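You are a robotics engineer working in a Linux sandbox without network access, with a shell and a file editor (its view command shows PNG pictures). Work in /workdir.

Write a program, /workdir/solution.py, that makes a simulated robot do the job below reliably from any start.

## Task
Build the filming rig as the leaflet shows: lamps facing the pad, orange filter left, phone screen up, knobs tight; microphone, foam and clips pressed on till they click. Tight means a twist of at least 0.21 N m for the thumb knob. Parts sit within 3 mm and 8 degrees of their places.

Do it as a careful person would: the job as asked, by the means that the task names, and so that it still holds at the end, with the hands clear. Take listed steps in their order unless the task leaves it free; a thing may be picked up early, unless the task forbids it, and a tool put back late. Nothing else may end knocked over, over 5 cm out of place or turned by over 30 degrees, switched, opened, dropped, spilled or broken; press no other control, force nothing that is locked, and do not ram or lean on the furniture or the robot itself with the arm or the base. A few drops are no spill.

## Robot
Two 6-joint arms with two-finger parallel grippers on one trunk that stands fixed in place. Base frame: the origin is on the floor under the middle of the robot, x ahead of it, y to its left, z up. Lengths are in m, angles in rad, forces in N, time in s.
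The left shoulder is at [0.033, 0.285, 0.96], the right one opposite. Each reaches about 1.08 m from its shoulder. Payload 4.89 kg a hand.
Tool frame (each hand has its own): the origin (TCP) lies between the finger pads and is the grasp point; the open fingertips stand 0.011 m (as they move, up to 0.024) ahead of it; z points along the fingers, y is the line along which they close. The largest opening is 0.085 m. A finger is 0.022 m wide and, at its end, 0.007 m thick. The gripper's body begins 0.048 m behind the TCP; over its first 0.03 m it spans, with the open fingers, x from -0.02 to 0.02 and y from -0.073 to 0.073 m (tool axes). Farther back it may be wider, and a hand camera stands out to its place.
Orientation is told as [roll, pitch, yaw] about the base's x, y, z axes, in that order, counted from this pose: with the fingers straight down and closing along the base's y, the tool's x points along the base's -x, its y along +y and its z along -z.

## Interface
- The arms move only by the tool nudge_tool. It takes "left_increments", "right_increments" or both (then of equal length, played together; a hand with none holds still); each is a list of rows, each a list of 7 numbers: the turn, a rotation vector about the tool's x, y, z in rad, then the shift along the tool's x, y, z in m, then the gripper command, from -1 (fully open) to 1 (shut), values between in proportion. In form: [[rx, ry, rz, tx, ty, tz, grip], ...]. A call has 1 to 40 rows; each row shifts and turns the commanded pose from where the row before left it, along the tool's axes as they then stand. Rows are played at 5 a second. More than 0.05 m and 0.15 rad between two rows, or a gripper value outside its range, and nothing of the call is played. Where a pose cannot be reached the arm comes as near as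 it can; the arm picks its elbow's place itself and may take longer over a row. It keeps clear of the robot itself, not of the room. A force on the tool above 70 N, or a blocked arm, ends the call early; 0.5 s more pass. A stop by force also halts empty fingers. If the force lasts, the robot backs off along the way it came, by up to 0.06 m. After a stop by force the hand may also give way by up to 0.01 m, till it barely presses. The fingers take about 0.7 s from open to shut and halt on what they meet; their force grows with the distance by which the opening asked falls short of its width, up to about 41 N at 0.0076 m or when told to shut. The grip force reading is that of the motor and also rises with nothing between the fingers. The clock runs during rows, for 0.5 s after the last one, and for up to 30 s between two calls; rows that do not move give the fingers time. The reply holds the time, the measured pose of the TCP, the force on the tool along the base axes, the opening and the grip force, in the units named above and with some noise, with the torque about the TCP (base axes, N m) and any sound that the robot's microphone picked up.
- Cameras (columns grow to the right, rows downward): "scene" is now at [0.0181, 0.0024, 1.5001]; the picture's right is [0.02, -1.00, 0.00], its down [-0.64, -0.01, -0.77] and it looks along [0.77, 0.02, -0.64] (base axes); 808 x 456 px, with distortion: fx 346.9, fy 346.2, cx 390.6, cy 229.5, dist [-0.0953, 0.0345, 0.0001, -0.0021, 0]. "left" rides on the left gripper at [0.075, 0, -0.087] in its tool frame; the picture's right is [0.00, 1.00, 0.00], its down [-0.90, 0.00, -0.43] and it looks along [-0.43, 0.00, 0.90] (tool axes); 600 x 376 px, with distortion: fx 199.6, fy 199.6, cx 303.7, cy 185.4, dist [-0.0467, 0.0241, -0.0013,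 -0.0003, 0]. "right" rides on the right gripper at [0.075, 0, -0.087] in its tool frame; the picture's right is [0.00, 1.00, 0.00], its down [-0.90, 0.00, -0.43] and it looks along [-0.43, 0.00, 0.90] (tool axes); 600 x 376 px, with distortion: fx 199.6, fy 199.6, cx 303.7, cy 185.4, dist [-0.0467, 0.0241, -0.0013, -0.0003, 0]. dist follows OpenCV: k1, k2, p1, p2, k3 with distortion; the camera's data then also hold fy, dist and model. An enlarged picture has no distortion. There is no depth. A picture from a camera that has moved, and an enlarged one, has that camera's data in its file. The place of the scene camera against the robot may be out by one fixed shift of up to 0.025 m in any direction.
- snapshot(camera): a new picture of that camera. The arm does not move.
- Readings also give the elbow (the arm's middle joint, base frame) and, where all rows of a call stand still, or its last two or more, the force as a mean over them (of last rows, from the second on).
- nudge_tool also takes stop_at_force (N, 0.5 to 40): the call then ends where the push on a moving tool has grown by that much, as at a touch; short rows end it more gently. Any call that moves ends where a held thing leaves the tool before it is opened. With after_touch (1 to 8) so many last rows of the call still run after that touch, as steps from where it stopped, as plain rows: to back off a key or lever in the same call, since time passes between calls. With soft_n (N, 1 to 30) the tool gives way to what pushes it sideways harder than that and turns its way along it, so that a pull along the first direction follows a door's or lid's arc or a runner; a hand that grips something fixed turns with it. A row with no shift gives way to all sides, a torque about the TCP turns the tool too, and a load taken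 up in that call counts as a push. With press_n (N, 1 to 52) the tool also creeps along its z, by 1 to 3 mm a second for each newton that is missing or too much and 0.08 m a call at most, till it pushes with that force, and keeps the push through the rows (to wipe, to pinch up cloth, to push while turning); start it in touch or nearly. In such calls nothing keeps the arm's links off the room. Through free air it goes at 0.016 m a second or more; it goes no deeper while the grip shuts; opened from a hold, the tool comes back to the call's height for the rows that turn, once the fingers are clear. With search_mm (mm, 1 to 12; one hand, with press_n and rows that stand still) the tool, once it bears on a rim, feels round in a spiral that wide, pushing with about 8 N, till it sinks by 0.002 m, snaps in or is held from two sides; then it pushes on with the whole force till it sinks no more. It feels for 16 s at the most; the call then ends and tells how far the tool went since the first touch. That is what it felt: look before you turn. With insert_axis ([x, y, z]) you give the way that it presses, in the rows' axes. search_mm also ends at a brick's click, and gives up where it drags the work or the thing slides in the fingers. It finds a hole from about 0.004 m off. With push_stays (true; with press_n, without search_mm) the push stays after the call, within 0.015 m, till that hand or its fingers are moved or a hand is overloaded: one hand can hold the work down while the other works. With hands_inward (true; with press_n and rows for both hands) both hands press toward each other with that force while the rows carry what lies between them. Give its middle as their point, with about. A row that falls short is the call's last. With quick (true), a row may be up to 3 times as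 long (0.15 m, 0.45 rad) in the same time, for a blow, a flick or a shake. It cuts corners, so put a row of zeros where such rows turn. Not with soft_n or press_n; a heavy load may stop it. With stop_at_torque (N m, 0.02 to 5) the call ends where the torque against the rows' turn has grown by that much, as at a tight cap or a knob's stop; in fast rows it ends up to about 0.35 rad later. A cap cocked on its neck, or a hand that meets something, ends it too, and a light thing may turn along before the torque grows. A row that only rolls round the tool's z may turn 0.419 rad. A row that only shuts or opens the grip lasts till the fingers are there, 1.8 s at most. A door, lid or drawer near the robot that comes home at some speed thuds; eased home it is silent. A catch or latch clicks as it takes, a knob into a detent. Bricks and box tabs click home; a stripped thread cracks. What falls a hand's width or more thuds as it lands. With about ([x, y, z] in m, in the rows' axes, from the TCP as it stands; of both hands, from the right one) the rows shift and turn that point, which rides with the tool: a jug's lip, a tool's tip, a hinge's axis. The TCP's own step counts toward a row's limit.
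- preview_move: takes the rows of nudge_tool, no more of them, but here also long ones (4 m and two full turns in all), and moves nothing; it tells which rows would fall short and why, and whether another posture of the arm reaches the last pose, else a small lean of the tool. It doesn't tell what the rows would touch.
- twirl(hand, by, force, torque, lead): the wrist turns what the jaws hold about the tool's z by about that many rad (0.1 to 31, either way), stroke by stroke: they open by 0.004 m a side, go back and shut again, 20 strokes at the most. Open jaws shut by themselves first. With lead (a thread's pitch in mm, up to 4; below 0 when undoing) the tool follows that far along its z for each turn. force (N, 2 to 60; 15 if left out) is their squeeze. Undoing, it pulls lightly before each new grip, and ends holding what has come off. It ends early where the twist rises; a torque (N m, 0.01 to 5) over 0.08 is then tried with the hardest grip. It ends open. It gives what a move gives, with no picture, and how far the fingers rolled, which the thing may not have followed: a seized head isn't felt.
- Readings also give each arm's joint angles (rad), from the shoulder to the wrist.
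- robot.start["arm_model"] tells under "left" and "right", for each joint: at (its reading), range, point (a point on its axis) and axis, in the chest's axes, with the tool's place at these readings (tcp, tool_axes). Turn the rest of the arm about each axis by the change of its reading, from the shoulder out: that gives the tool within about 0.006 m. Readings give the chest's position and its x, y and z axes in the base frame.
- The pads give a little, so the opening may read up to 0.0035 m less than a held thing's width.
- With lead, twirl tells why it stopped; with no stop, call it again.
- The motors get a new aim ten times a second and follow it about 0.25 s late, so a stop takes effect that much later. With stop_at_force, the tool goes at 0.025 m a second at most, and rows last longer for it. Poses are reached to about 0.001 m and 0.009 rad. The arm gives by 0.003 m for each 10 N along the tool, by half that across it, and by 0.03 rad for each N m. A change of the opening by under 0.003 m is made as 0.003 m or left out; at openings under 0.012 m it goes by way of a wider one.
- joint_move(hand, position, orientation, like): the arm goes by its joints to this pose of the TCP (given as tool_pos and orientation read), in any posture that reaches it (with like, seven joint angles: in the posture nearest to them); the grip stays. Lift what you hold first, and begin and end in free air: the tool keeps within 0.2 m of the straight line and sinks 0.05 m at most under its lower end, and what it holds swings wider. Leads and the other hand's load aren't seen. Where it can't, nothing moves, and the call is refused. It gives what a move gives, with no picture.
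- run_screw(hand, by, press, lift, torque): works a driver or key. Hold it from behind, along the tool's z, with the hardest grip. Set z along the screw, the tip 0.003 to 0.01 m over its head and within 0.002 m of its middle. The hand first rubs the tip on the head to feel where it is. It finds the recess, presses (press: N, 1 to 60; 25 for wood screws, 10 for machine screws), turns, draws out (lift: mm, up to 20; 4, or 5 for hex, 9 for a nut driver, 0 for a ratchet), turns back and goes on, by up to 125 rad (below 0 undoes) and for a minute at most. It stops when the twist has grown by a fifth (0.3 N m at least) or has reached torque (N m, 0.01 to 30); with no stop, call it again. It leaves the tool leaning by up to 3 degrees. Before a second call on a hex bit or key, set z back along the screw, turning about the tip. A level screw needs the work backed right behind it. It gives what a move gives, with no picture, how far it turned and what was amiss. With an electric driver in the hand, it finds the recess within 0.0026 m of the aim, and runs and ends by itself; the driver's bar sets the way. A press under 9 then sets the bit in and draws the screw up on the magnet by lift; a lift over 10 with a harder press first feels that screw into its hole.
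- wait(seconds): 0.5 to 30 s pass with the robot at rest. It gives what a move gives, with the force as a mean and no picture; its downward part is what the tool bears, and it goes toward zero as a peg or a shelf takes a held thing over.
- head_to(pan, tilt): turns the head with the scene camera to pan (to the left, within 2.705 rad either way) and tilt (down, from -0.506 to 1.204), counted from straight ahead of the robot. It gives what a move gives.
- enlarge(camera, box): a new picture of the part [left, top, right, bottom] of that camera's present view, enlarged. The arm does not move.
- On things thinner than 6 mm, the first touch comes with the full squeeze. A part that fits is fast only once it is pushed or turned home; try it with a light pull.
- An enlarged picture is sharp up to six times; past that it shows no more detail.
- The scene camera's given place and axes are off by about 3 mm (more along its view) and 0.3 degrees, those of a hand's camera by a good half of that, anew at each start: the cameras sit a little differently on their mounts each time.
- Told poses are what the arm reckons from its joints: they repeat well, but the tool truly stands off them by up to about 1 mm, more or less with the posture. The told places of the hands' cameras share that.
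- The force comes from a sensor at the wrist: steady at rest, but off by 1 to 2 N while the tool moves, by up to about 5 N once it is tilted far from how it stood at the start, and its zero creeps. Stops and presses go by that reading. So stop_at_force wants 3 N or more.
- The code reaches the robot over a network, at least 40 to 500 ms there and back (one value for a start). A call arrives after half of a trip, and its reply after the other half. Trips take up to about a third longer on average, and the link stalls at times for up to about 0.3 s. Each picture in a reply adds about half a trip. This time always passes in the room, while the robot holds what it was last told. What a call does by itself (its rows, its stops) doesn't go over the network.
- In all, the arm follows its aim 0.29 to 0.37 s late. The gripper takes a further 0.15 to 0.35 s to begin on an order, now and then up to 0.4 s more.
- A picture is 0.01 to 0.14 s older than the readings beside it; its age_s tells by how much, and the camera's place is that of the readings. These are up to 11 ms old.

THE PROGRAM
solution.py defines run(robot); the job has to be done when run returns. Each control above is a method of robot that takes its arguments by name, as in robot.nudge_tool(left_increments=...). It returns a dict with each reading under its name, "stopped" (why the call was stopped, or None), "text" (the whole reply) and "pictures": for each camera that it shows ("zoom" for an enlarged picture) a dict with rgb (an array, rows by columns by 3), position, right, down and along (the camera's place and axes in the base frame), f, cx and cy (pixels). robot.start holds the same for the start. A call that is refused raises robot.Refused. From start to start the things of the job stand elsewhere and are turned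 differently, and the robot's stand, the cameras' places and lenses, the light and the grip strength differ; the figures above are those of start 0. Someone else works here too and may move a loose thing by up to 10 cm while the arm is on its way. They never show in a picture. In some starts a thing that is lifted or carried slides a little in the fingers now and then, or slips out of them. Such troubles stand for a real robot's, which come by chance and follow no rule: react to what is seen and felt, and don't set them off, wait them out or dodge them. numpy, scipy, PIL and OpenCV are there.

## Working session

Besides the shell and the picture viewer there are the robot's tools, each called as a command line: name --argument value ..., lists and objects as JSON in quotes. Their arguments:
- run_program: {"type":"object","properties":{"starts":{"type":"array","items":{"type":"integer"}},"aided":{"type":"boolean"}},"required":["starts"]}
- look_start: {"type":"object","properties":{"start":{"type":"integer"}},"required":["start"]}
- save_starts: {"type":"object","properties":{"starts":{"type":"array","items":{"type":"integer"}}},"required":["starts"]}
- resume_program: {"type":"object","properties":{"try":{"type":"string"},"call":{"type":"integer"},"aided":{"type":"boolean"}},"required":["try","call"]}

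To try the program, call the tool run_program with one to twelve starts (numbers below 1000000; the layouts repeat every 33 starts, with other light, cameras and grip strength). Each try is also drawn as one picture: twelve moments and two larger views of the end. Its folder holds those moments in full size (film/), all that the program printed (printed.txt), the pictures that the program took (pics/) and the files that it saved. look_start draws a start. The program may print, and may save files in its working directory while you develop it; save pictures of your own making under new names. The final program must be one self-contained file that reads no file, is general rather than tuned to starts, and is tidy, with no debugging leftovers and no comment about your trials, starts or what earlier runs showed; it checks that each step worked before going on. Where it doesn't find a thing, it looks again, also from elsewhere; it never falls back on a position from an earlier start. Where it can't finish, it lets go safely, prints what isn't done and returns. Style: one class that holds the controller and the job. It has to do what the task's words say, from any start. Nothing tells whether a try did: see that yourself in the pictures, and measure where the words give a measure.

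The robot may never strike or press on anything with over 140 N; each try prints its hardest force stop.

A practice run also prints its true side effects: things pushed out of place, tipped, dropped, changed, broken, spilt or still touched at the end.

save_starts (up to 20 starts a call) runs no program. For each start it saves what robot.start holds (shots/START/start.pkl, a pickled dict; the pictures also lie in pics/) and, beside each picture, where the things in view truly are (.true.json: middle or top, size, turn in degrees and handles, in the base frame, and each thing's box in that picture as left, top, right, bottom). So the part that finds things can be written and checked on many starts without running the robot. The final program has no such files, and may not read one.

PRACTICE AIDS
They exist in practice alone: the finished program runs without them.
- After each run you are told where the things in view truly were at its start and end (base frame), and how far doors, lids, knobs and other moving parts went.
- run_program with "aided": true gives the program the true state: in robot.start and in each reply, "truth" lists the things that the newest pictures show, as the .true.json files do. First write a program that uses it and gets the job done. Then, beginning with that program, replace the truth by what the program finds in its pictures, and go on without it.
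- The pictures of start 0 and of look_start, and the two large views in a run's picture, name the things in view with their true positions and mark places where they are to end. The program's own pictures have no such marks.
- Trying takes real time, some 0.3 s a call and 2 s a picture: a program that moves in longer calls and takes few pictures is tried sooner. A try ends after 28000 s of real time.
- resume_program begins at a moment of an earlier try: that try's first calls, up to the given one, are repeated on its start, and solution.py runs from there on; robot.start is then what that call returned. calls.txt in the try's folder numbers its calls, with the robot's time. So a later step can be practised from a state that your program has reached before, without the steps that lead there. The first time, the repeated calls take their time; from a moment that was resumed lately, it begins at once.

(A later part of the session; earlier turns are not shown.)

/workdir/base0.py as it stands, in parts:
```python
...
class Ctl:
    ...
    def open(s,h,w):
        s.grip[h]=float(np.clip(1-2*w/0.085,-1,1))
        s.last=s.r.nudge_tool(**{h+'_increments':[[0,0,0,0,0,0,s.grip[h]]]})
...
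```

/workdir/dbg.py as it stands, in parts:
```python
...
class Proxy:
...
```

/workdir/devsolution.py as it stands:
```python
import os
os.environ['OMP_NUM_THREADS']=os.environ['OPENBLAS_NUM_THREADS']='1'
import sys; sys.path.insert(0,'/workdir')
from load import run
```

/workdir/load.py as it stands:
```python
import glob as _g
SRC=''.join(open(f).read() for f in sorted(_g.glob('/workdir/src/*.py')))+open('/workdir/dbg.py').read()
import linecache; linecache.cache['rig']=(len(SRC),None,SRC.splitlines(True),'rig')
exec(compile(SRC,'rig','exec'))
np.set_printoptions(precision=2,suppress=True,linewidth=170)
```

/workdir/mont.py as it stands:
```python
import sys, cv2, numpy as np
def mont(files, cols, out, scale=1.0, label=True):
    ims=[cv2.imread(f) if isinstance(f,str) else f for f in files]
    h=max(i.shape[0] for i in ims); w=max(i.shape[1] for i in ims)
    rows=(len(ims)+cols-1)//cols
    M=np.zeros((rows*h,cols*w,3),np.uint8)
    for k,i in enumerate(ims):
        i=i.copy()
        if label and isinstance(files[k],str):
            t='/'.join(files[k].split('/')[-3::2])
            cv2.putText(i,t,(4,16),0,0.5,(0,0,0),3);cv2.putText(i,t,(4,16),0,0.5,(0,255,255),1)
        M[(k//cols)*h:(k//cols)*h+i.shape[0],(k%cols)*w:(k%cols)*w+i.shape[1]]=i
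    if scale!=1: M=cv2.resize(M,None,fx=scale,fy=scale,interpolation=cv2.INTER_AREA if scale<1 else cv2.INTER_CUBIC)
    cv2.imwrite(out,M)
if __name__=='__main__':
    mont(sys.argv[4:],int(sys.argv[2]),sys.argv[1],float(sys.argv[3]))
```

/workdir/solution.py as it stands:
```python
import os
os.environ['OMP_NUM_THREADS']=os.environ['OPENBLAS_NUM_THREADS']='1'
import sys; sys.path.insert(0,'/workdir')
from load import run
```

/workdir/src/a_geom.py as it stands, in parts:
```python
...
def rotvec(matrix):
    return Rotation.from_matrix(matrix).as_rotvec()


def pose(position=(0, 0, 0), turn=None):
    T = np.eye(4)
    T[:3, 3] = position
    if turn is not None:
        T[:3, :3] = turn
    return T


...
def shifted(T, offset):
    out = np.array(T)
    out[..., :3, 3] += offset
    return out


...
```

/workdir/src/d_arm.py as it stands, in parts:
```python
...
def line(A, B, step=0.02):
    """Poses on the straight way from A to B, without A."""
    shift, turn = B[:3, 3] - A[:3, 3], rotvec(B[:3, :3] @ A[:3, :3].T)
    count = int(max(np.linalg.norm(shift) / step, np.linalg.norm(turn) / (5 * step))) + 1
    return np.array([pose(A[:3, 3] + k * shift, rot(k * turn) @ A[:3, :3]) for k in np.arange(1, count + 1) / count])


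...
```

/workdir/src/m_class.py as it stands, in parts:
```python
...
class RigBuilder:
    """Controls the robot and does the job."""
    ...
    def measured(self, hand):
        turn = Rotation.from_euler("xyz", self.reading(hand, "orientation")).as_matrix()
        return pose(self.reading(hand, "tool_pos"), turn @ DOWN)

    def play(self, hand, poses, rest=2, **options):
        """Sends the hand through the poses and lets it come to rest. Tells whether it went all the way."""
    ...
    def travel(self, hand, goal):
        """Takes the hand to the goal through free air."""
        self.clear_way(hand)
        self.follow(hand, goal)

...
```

```bash
cd /workdir
awk '$1>=30' logs/012_start15.log | grep -v '^ *File\|^    [a-z~^]' | cut -c1-230 | head -90
```

```text
  31    70    play left 6 {} miss [-0.6  0.1 -0.3] [0.2 0.3 0.2] F [-0.3  0.4 -0.1] open 85.3 left joints allow a turn about the tool's z of=[2.967, -2.967]
  33    73    play left 8 {} miss [-0.4  0.9  0.3] [0.  0.  0.1] F [ 0.3 -0.2 -0.9] open 85.3 left joints allow a turn about the tool's z of=[2.793, -3.142]
  35   104    play left 12 {} miss [-0.7 -0.   0.9] [-0.1 -0.2 -0.1] F [-0.1  0.3  0.9] open 85.3 left joints allow a turn about the tool's z of=[2.618, -3.316]
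  37   108    play left 9 {} miss [-0.3  0.2  0.1] [-0.   0.2  0.2] F [ 0.4  0.5 -0.9] open 85.3 left joints allow a turn about the tool's z of=[2.967, -2.967]
  38   108 base 0.95 d [0.8 0.3 0.4] r [-0.   0.  -0.1]
  38   108 ==== checkpoint pad real 64 cpu 36
  39   114    play left 22 {} miss [-0.3  0.5  0.7] [-0.1  0.   0. ] F [-0.3  0.   0.9] open 85.3 left joints allow a turn about the tool's z of=[2.618, -3.316]
  41   118    play left 11 {} miss [-0.6  0.2  0.2] [ 0.1  0.  -0.2] F [0.3 0.1 0. ] open 85.3 left joints allow a turn about the tool's z of=[3.665, -2.443]
  42   118 inspect pad share 0.62 support 0.99 d [ 1.   0.2 -4. ] r [8.4 1.  0.3] at [862. 456. 754.] up [-0.  0.  1.] low 747.7
  42   118 PLAN pad 0.57 left 1 tilt [0.11 0.  ] w 0.06
  43   121    play left 1 {} miss [-0.6  0.3  0.2] [ 0.1  0.  -0.2] F [0.1 0.2 0. ] open 78.5 left joints allow a turn about the tool's z of=[3.665, -2.443]
  44   124    play left 12 {} miss [-0.3 -0.1  0.4] [ 0.3 -0.  -0.1] F [0.1 0.2 0.2] open 78.5 left joints allow a turn about the tool's z of=[2.793, -3.142]
  45   124 pick pad left gap 78.2 support 1.00 d [0.2 0.1 0. ] r [ 0. -0.  0.]
  46   126    play left 1 {} miss [-0.4 -0.1  0.5] [ 0.3  0.  -0.1] F [0.1 0.3 0.1] open 78.5 left joints allow a turn about the tool's z of=[2.793, -3.142]
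  47   130    play left 12 {'stop_at_force': 8} miss [-0.  -0.1  0.8] [ 0.3  0.  -0.1] F [-0.3  0.1  0.4] open 78.5 left joints allow a turn about the tool's z of=[2.793, -3.142]
  48   132    play left 1 {} miss [-0.  -0.1  1. ] [ 0.2  0.  -0.1] F [-0.4  0.2  0.4] open 58.1 left joints allow a turn about the tool's z of=[2.793, -3.142]
  49   134    play left 2 {} miss [-0.  -0.1  1. ] [ 0.2  0.  -0.1] F [-0.3  0.2  0.4] open 58.1 left joints allow a turn about the tool's z of=[2.793, -3.142]
  50   136    play left 9 {'stop_at_force': 20} miss [ 0.1 -0.3  0.6] [ 0.2  0.  -0.1] F [-0.4  0.5 -0.4] open 58.1 left joints allow a turn about the tool's z of=[2.793, -3.142]
  51   136 hold [0.95 0.95 0.46] d [-0.1  0.1  0.8] r [ 0.1  0.2 -0. ] open 58.1
  52   144    play left 29 {} miss [-0.5  0.4  0.5] [ 0.1  0.2 -0.1] F [-0.1  0.4  0.3] open 58.1 left joints allow a turn about the tool's z of=[4.712, -1.396]
  53   144 hold [0.9  0.9  0.56] d [-0.   0.   0.1] r [ 0.   0.1 -0.1] open 58.1
  53   144 host base support 0.86 d [-1.   0.9 -0. ] r [-0.  -0.   0.1]
  54   146    play left 3 {} miss [-0.4  0.5  0.3] [-0.   0.2 -0.1] F [0.4 0.7 0.1] open 58.1 left joints allow a turn about the tool's z of=[4.712, -1.396]
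  55   149    play left 17 {'stop_at_force': 8} miss [ 0.3 -0.2 13.2] [-0.2  0.1 -0. ] F [0.1 0.1 1.7] open 58.1 stopped=stopped in row 11 (left hand): the force on the tool changed by as much as was asked; the commanded pose now 
  56   151    play left 3 {} miss [0.  0.  0.1] [0. 0. 0.] F [ 1.7 -2.7  0.3] open 58.1 left joints allow a turn about the tool's z of=[4.712, -1.396]
  56   151 IN off [-0.3  0.3  1.3] r [ 0.3 -0.1 -0. ] F [ 1.4 -1.9  0.6]
  57   151 hold [0.98 0.98 0.6 ] d [-0.  0. -0.] r [ 0.  -0.1 -0. ] open 58.1
  58   153    play left 1 {} miss [0.1 1.  0. ] [0.3 0.  0. ] F [0.  0.3 0.2] open 72.8 left joints allow a turn about the tool's z of=[4.712, -1.396]
  59   155    play left 2 {} miss [0.1 1.  0. ] [0.3 0.  0. ] F [-0.5  0.  -0.1] open 72.8 left joints allow a turn about the tool's z of=[4.712, -1.396]
  60   157    play left 6 {} miss [-0.7  0.8 -0.1] [0.3 0.  0. ] F [ 0.2  0.4 -0.2] open 72.8 left joints allow a turn about the tool's z of=[4.712, -1.396]
  61   157 RESULT pad 0.87 1.00 d [ 0.2 -0.5  1.2] r [-0.2 -0.2  0.1]
  61   157 ==== checkpoint microphone real 83 cpu 39
  62   163    play left 23 {} miss [-1.2 -1.1  0. ] [ 0.3 -0.2  0.1] F [0.6 0.3 0. ] open 72.8 left joints allow a turn about the tool's z of=[2.618, -3.316]
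  63   169    play right 23 {} miss [ 0.9  0.7 -0.4] [0.2 0.1 0.1] F [-0.1  0.5 -0.5] open 85.3 right joints allow a turn about the tool's z of=[2.094, -3.84]
  65   173    play right 13 {} miss [ 0.4  0.3 -0.3] [ 0.2  0.  -0.1] F [-1.7 -0.7  0.8] open 85.3 right joints allow a turn about the tool's z of=[2.269, -3.665]
  66   173 inspect microphone share 0.66 support 0.96 d [0.3 0.2 0.7] r [-0.5 -0.3 -7.9] at [ 912. -237.  793.] up [ 0.   -0.01  1.  ] low 748.8
  66   173 PLAN microphone 0.39 right 1 tilt [0.57 0.02] w 0.02
  67   176    play right 1 {} miss [ 0.3  0.4 -0.4] [ 0.2  0.  -0.1] F [-1.8 -0.6  0.8] open 37.7 right joints allow a turn about the tool's z of=[2.269, -3.665]
  68   180    play right 13 {} miss [ 0.7  0.4 -0.3] [ 0.3 -0.2  0.1] F [-0.2 -0.1  0.6] open 37.7 right joints allow a turn about the tool's z of=[1.396, -4.712]
  69   180 pick microphone right gap 37.8 support 0.95 d [ 0.3 -0.1  0.1] r [ 0.3  0.3 -0.1]
  70   182    play right 1 {} miss [ 0.1  0.7 -0.5] [-0.2  0.   0.2] F [0.1 0.4 0.8] open 37.7 right joints allow a turn about the tool's z of=[1.396, -4.712]
  71   185    play right 12 {'stop_at_force': 8} miss [ 1.   1.  -0.2] [-0.1  0.   0.1] F [-0.1 -0.3  0.9] open 37.7 right joints allow a turn about the tool's z of=[1.396, -4.712]
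  72   187    play right 1 {} miss [ 0.8  1.  -0.2] [0.4 0.2 0.1] F [-1.4  0.4  0.5] open 18.0 right joints allow a turn about the tool's z of=[1.396, -4.712]
  73   188    play right 2 {} miss [ 0.8  0.9 -0.2] [0.3 0.2 0.1] F [-1.5  0.2  0.5] open 18.0 right joints allow a turn about the tool's z of=[1.396, -4.712]
  74   191    play right 9 {'stop_at_force': 20} miss [ 0.5  0.6 -0.7] [0.3 0.1 0.1] F [-0.2  0.2 -0.2] open 18.0 right joints allow a turn about the tool's z of=[1.396, -4.712]
  75   191 hold [0.96 0.75 0.74] d [-0.5 -0.  -0.7] r [ 0.4 -0.1  0. ] open 18.0
  76   200    play right 36 {} miss [1.2 0.4 0.8] [ 0.2 -0.1  0. ] F [-0.2 -0.2  0.4] open 18.0 right joints allow a turn about the tool's z of=[4.014, -1.92]
  77   200 hold [0.99 0.99 0.89] d [-0.1  0.1  0.1] r [ 0.  -0.1  0. ] open 18.0
  77   200 host base support 0.74 d [0.2 0.7 0.1] r [0.  0.  0.1]
  78   202    play right 3 {} miss [-0.2 -0.3  0.7] [ 0.2 -0.1 -0. ] F [ 0.1 -0.2  0.1] open 18.0 right joints allow a turn about the tool's z of=[4.014, -1.92]
  79   207    play right 24 {'stop_at_force': 8} miss [ 0.3 -0.2 14.2] [ 0.1 -0.2 -0.1] F [ 0.5 -0.1  1.7] open 18.0 stopped=stopped in row 18 (right hand): the force on the tool changed by as much as was asked; the commanded pose
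  80   208    play right 3 {} miss [0.  0.1 0. ] [0. 0. 0.] F [ 0.2 -0.1  0.9] open 18.0 right joints allow a turn about the tool's z of=[4.014, -1.92]
  80   208 IN off [-0.5 -0.1  2.2] r [-0.1  0.2 -0.1] F [ 0.2 -0.2  0.8]
  81   213    HEARD ['heard: snap']
  81   213    play right 18 {'stop_at_force': 30} miss [-0.   0.7  9.8] [-0.1 -0.1 -0.1] F [-2.  -1.5 19.2] open 18.0 right joints allow a turn about the tool's z of=[4.014, -1.92] heard=snap
  82   215    play right 3 {} miss [0. 0. 0.] [0. 0. 0.] F [-2.3 -1.4 19.3] open 18.0 right joints allow a turn about the tool's z of=[4.014, -1.92]
  82   215 PRESSED off [-0.6 -0.5 -4. ] r [-0.   0.3 -0.1] F [-2.  -1.2 19.4]
  83   215 hold [0.75 0.91 0.74] d [ 1.4 -0.1 -4.9] r [-0.2  1.5 -0. ] open 18.0
  84   218    play right 1 {} miss [-0.1  0.  -0.1] [0. 0. 0.] F [-0.1  0.   0.4] open 33.7 right joints allow a turn about the tool's z of=[4.014, -1.92]
  85   219    play right 2 {} miss [0. 0. 0.] [0. 0. 0.] F [-0.1 -0.2  0.2] open 33.7 right joints allow a turn about the tool's z of=[4.014, -1.92]
  86   221    play right 6 {} miss [ -0.6  -0.3 -10.3] [-0.1  0.5 -0.1] F [ 0.  -0.1 -0.3] open 33.7 right joints allow a turn about the tool's z of=[4.014, -1.92]
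  87   221 RESULT microphone 0.84 0.99 d [-0.1  1.2 -0.1] r [ 1.4  0.1 -0.1]
  87   221 ==== checkpoint foam real 107 cpu 41
  88   226    play right 11 {} miss [ 0.3 -0.2 -0.3] [0.2 0.  0.2] F [-0.2  0.8 -0.6] open 33.7 right joints allow a turn about the tool's z of=[3.491, -2.443]
  90   229    play right 9 {} miss [ 0.6 -0.  -0.8] [ 0.1 -0.3  0.2] F [-0.6 -0.2  0.3] open 33.7 right joints allow a turn about the tool's z of=[4.014, -1.92]
  91   229 inspect foam share 0.95 support 1.00 d [-0.1 -0.3 -0.4] r [-0.1 -0.1 -4.5] at [676. -57. 765.] up [ 0. -0.  1.] low 747.6
  91   229 PLAN foam 0.44 left 1 tilt [0.1  1.43] w 0.03
  92   236    play right 22 {} miss [ 0.7 -1.5 -1.6] [0.2 0.  0.3] F [0.3 0.1 0. ] open 33.7 right joints allow a turn about the tool's z of=[3.316, -2.618]
  93   237    play left 1 {} miss [0.1 0.  0. ] [0. 0. 0.] F [-0.2  0.   0.4] open 50.0 left joints allow a turn about the tool's z of=[2.618, -3.316]
  94   244    play left 29 {} miss [ 0.8 -0.2  0.3] [-0.2 -0.   0. ] F [-0.1  0.8  0.5] open 50.0 left joints allow a turn about the tool's z of=[2.094, -3.84]
  95   244 pick foam left gap 50.0 support 1.00 d [ 0.3 -1.2  0. ] r [-0.  0.  0.]
  96   246    play left 1 {} miss [ 0.9 -0.   0.6] [-0.2 -0.1  0. ] F [0.2 0.7 0.4] open 50.0 left joints allow a turn about the tool's z of=[2.094, -3.84]
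  97   249    play left 12 {'stop_at_force': 8} miss [1.2 0.3 0.6] [-0.2 -0.1  0. ] F [0.  0.3 0.4] open 50.0 left joints allow a turn about the tool's z of=[2.094, -3.84]
  98   252    play left 1 {} miss [1.2 0.3 0.8] [-0.2 -0.1  0. ] F [-0.1  0.1  0.7] open 18.0 left joints allow a turn about the tool's z of=[2.094, -3.84]
  99   253    play left 2 {} miss [1.2 0.3 0.7] [-0.2 -0.1  0. ] F [-0.2  0.   0.6] open 18.0 left joints allow a turn about the tool's z of=[2.094, -3.84]
  99   253 Traceback (most recent call last):
load.Trouble: the fingers did not close on it
```

```bash
cd /workdir; grep -m1 -o 'stopped=.*' logs/012_start15.log | cut -c1-400; ls runs/012_start15/ov/*.jpg | wc -l; python mont.py tmp/a.png 4 0.75 $(ls runs/012_start15/ov/*.jpg | grep -v 'inspect1\|_hold0.jpg$^' | head -16)
```

```text
stopped=stopped in row 11 (left hand): the force on the tool changed by as much as was asked; the commanded pose now lies on the row's line, as far along as the tool got left joints allow a turn about the tool's z of=[4.712, -1.396] stopped in row 11 (left hand)=the force on the tool changed by as much as was asked; the commanded pose now lies on the row's line, as far along as the tool got
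19
```

View /workdir/tmp/a.png

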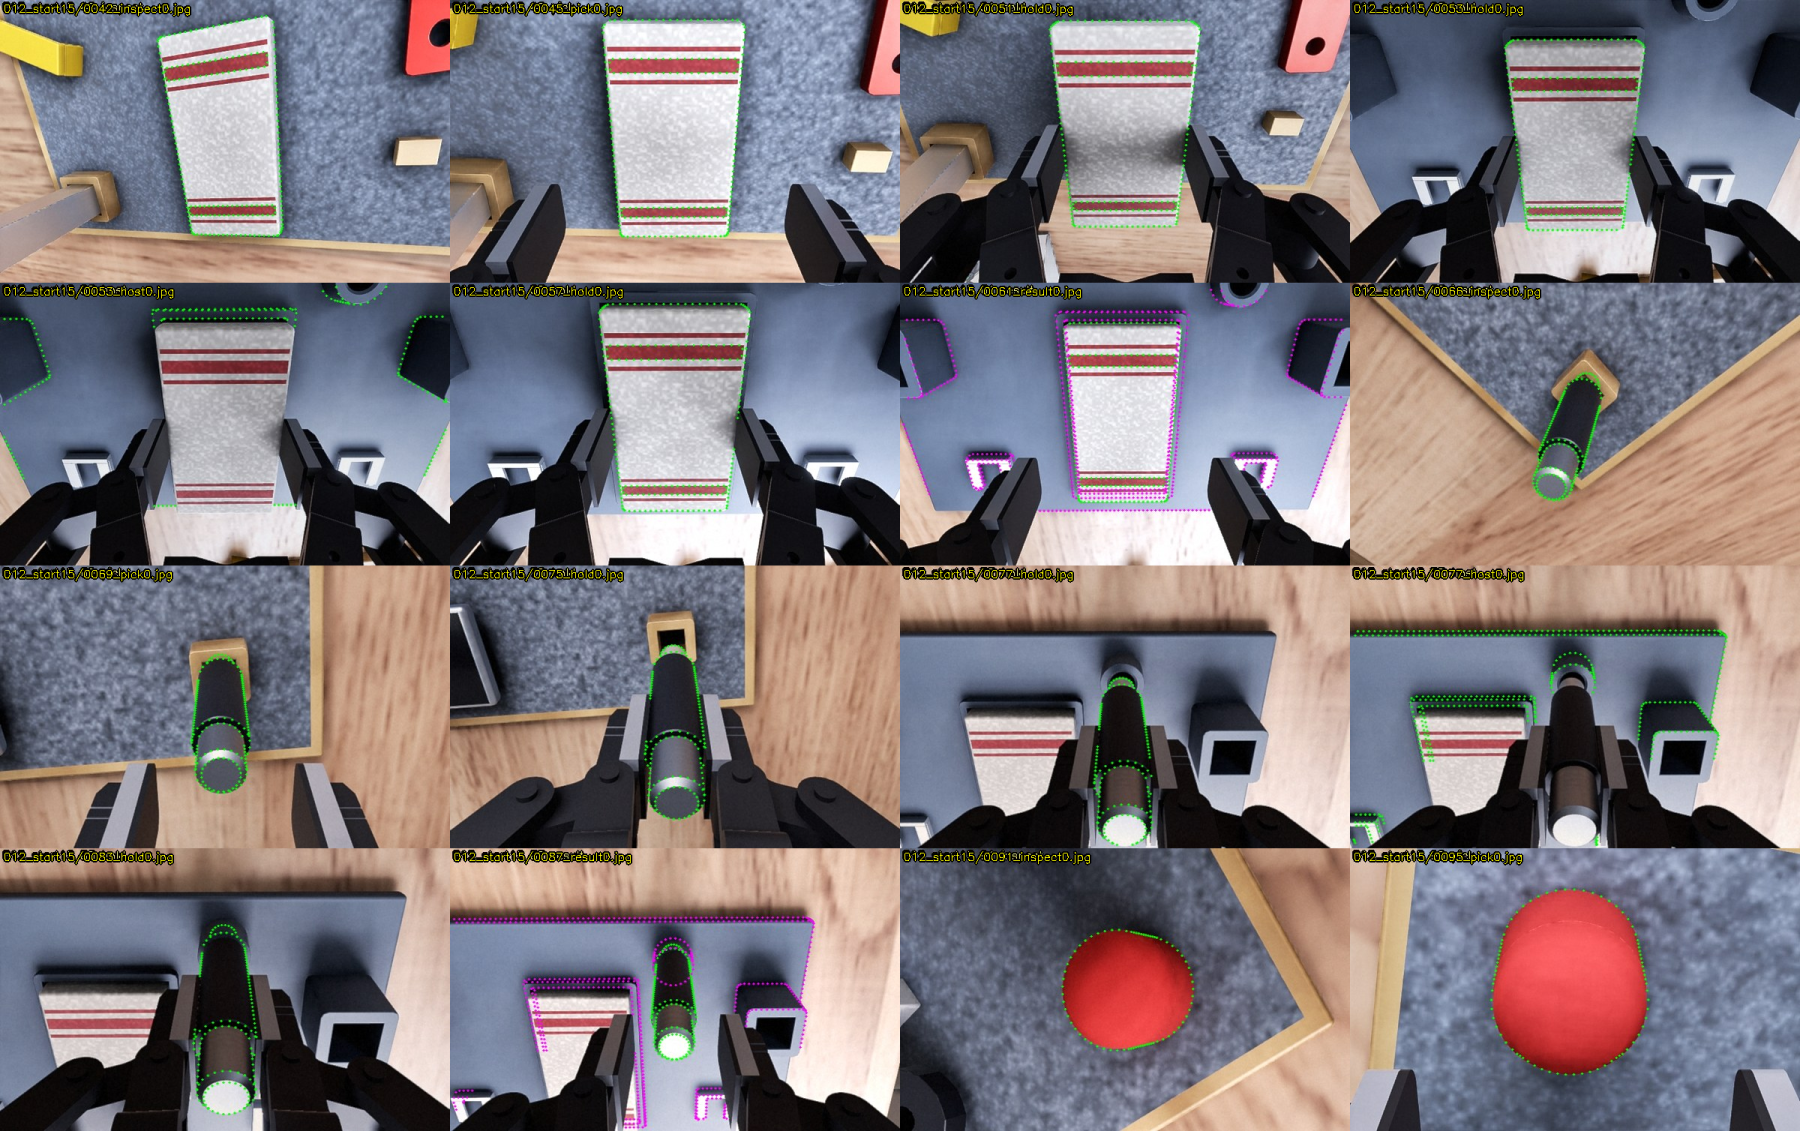

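```bash
cd /workdir; cat > solution.py <<'E'
import os,sys; sys.path.insert(0,'/workdir')
import load
from load import *
def run(robot):
    b=RigBuilder(Proxy(robot)); h=b.hands['left']; load.log=lambda *a:None
    f=open('/workdir/logs/exp%s.log'%TRY.split('start')[-1],'w',buffering=1)
    def P(*a): print(*a,file=f)
    base=pose((0.75,0.15,0.95),rot(Z*.6)@DOWN)
    b.travel(h,base)
    cmd=[h.aim.copy()]
    def go(T,step=.02,rest=2,**o):
        h.aim=cmd[0]; b.play(h,line(cmd[0],T,step),rest,**o); cmd[0]=T; M=b.measured(h)
        return (M[:3,3]-T[:3,3])*1000,np.degrees(rotvec(M[:3,:3]@T[:3,:3].T))
    P('steps x .3'); P([go(shifted(base,X*.0003*k))[0][0].round(1).item() for k in range(1,10)])
    P('steps y .3'); P([go(shifted(base,X*.0027+Y*.0003*k))[0][1].round(1).item() for k in range(1,10)])
    P('steps z -1.5')
    for k in range(1,9): P(*go(shifted(base,-Z*.0015*k)))
    P('rot z .15deg'); B=cmd[0]; P([go(B@pose(turn=rot(Z*np.radians(.15*k))))[1][2].round(2).item() for k in range(1,10)])
    P('rot y .15deg'); B=cmd[0]; P([np.linalg.norm(go(B@pose(turn=rot(Y*np.radians(.15*k))))[1]).round(2).item() for k in range(1,10)])
    rng=np.random.default_rng(0)
    for n in range(4):
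        G=pose(base[:3,3]+rng.normal(size=3)*.02,rot(rng.normal(size=3)*.15)@base[:3,:3]); bias=np.zeros(6); out=[]
        for z in (20,14,10,7,4,0,-10):
            T=pose(G[:3,3]+[0,0,z*.001]-bias[:3]*.001,rot(-np.radians(bias[3:]))@G[:3,:3]); e=np.r_[go(T,.02 if z==20 else .002)]
            out.append('%d: %s|%s'%(z,(e-bias)[:3].round(1),(e-bias)[3:].round(2)))
            if z>0: bias=e
        P('; '.join(out))
    P(b.reply['text'])
E
```

```text
(no output)
```

run_program --starts '[15]'

```text
start 15: the program ran to its end; ended at 141 s after 74 calls; force stops 0; side effects: none; picture: runs/013_start15/film.png
truly, at the start (base frame, m): rig base middle [0.798, 0.137, 0.76], turned 175.0 degrees; linen stage pad middle [0.862, 0.456, 0.754], turned -84.0 degrees; shoe lamp middle [0.648, 0.325, 0.772], turned 147.0 degrees; lamp battery middle [0.635, 0.435, 0.767], turned 135.0 degrees; orange lamp filter middle [0.74, 0.431, 0.774], turned -86.0 degrees; rig upright middle [0.9, 0.356, 0.834], turned -86.0 degrees; shoe lamp middle [0.67, -0.128, 0.772], turned 121.0 degrees; lamp battery middle [0.76, -0.096, 0.767], turned -83.0 degrees; blue lamp filter middle [0.76, -0.141, 0.774], turned -87.0 degrees; rig upright middle [0.91, -0.047, 0.834], turned -87.0 degrees; phone bridge middle [0.705, 0.538, 0.754], turned -173.0 degrees; phone middle [0.751, -0.246, 0.76], turned 3.0 degrees; microphone middle [0.911, -0.237, 0.792], turned -87.0 degrees; foam windshield middle [0.676, -0.057, 0.765], turned 135.0 degrees; thumb knob middle [0.734, 0.342, 0.757], turned 34.0 degrees; phone clip middle [0.807, 0.331, 0.753], turned -18.0 degrees
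truly, at the end (base frame, m): rig base middle [0.798, 0.137, 0.76], turned 175.0 degrees; linen stage pad middle [0.862, 0.456, 0.754], turned -84.0 degrees; shoe lamp middle [0.648, 0.325, 0.772], turned 147.0 degrees; lamp battery middle [0.635, 0.435, 0.767], turned 135.0 degrees; orange lamp filter middle [0.74, 0.431, 0.774], turned -86.0 degrees; rig upright middle [0.9, 0.356, 0.834], turned -86.0 degrees; shoe lamp middle [0.67, -0.128, 0.772], turned 121.0 degrees; lamp battery middle [0.76, -0.096, 0.767], turned -83.0 degrees; blue lamp filter middle [0.76, -0.141, 0.774], turned -87.0 degrees; rig upright middle [0.91, -0.047, 0.834], turned -87.0 degrees; phone bridge middle [0.705, 0.538, 0.754], turned -173.0 degrees; phone middle [0.751, -0.246, 0.76], turned 3.0 degrees; microphone middle [0.911, -0.237, 0.792], turned -87.0 degrees; foam windshield middle [0.676, -0.057, 0.765], turned 135.0 degrees; thumb knob middle [0.734, 0.342, 0.757], turned 34.0 degrees; phone clip middle [0.807, 0.331, 0.753], turned -18.0 degrees
```

```bash
cd /workdir; cat logs/exp15.log
```

```text
steps x .3
[-0.7, 0.0, -0.3, -0.6, -0.9, -0.3, -0.5, -0.8, -1.1]
steps y .3
[-0.4, -0.8, -0.5, -0.8, -1.1, -0.3, -0.6, -0.9, -0.4]
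steps z -1.5
[ 0.3 -0.4  0.5] [ 0.12  0.22 -0.06]
[ 0.3 -0.3 -0.2] [ 0.12  0.22 -0.06]
[ 0.2 -0.3 -0.2] [ 0.12  0.22 -0.06]
[ 0.1 -0.4 -0.1] [ 0.12  0.22 -0.06]
[ 0.2 -0.4 -0.2] [ 0.12  0.22 -0.06]
[ 0.3 -0.3 -0.1] [ 0.12  0.22 -0.06]
[ 0.1 -0.4  0.1] [ 0.12  0.22 -0.06]
[ 0.1 -0.6  0.1] [ 0.12  0.22 -0.06]
rot z .15deg
[0.09, 0.24, -0.12, 0.03, 0.18, 0.33, -0.04, 0.11, 0.26]
rot y .15deg
[0.35, 0.39, 0.07, 0.09, 0.24, 0.22, 0.22, 0.33, 0.04]
20: [-0.3 -0.7 -0.1]|[-0.01  0.15 -0.14]; 14: [ 0.6  0.4 -0.2]|[ 0.   -0.05  0.14]; 10: [-0.4  0.1  0.2]|[ 0.   -0.05  0.14]; 7: [0.6 0.2 0.2]|[ 0.   -0.05  0.14]; 4: [-0.2 -0.5 -0.6]|[ 0.   -0.05 -0.38]; 0: [-0.6 -0.1 -0.1]|[ 0.   -0.05  0.14]; -10: [-0.3  0.   0.3]|[ 0.   -0.05  0.14]
20: [-0.4  0.3 -0.8]|[-0.03 -0.12  0.06]; 14: [0.1 0.2 0.8]|[-0.03 -0.12  0.06]; 10: [ 0.6 -0.4 -0.7]|[-0.11  0.31  0.05]; 7: [0.  0.3 0.2]|[-0.06 -0.07  0.06]; 4: [-0.2  0.3 -0.1]|[-0.06 -0.07  0.06]; 0: [0.  0.1 0.2]|[ 0.45 -0.    0.05]; -10: [-0.1 -0.8  0.7]|[ 0.45 -0.    0.05]
20: [-0.2 -0.1 -0.1]|[0.03 0.12 0.23]; 14: [ 0.  -0.3  0. ]|[ 0.08  0.15 -0.29]; 10: [ 0.2 -0.1 -0.5]|[-0.09 -0.22 -0.01]; 7: [-0.1  0.7  0.6]|[-0.09 -0.22 -0.01]; 4: [ 0.1 -0.2  0.2]|[ 0.13  0.18 -0.  ]; 0: [ 0.2 -0.1 -0.9]|[ 0.13  0.18 -0.  ]; -10: [ 0.1 -0.  -0.7]|[ 0.13  0.18 -0.  ]
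20: [-0.2 -0.2 -0. ]|[0.06 0.01 0.01]; 14: [ 0.3 -0.2 -0.9]|[0.06 0.01 0.01]; 10: [ 0.4 -0.4  0.3]|[0.06 0.01 0.01]; 7: [-0.8  0.2 -0.1]|[0.06 0.01 0.01]; 4: [0.7 0.7 0.4]|[0.06 0.01 0.01]; 0: [ 0.1 -0.5  0.2]|[-0.39 -0.04  0.05]; -10: [-0.1 -0.6 -0.1]|[-0.39 -0.04  0.05]
time_s: 140.6
left_tool_pos: [0.7581, 0.1703, 0.9373]
left_orientation: [0.103, -0.197, 0.644]
left_ft_force: [0.2, 0.5, -0.2]
left_mean force: [0.17, 0.54, -0.25]
left_ft_torque: [-0.1, 0.02, 0.0]
left_opening: 0.0853
left_grasp_force: 0.0
left_joint angles: [0.232, 0.648, 0.0, 1.262, 1.957, 1.787, 0.881]
left_elbow: [0.3079, 0.3541, 1.299]
right_tool_pos: [0.4203, -0.4198, 1.0994]
right_orientation: [0.0, -0.002, 0.0]
right_ft_force: [0.0, -0.3, 0.4]
right_mean force: [-0.08, -0.13, 0.47]
right_ft_torque: [0.06, 0.0, 0.0]
right_opening: 0.0853
right_grasp_force: 0.1
right_joint angles: [-0.38, -0.38, 0.0, 1.984, 1.606, 1.571, -0.382]
right_elbow: [-0.084, -0.3552, 1.3549]
left joints allow a turn about the tool's z of: [3.84, -2.094]
chest position: [0.0, 0.0, 0.9598]
chest axes: [[1.0, 0.0, 0.0], [0.0, 1.0, 0.0], [0.0, 0.0, 1.0]]
head pan, tilt: [0.201, 0.726]
```

```bash
cd /workdir && cp devsolution.py solution.py && cat solution.py && wc -l src/*.py dbg.py load.py
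```

```text
import os
os.environ['OMP_NUM_THREADS']=os.environ['OPENBLAS_NUM_THREADS']='1'
import sys; sys.path.insert(0,'/workdir')
from load import run
  192 src/a_geom.py
   86 src/b_shapes.py
  174 src/c_vision.py
  125 src/d_arm.py
  209 src/e_find.py
  143 src/f_kinds.py
  256 src/m_class.py
   77 src/n_plan.py
  162 src/o_act.py
   64 dbg.py
    5 load.py
 1493 total
```

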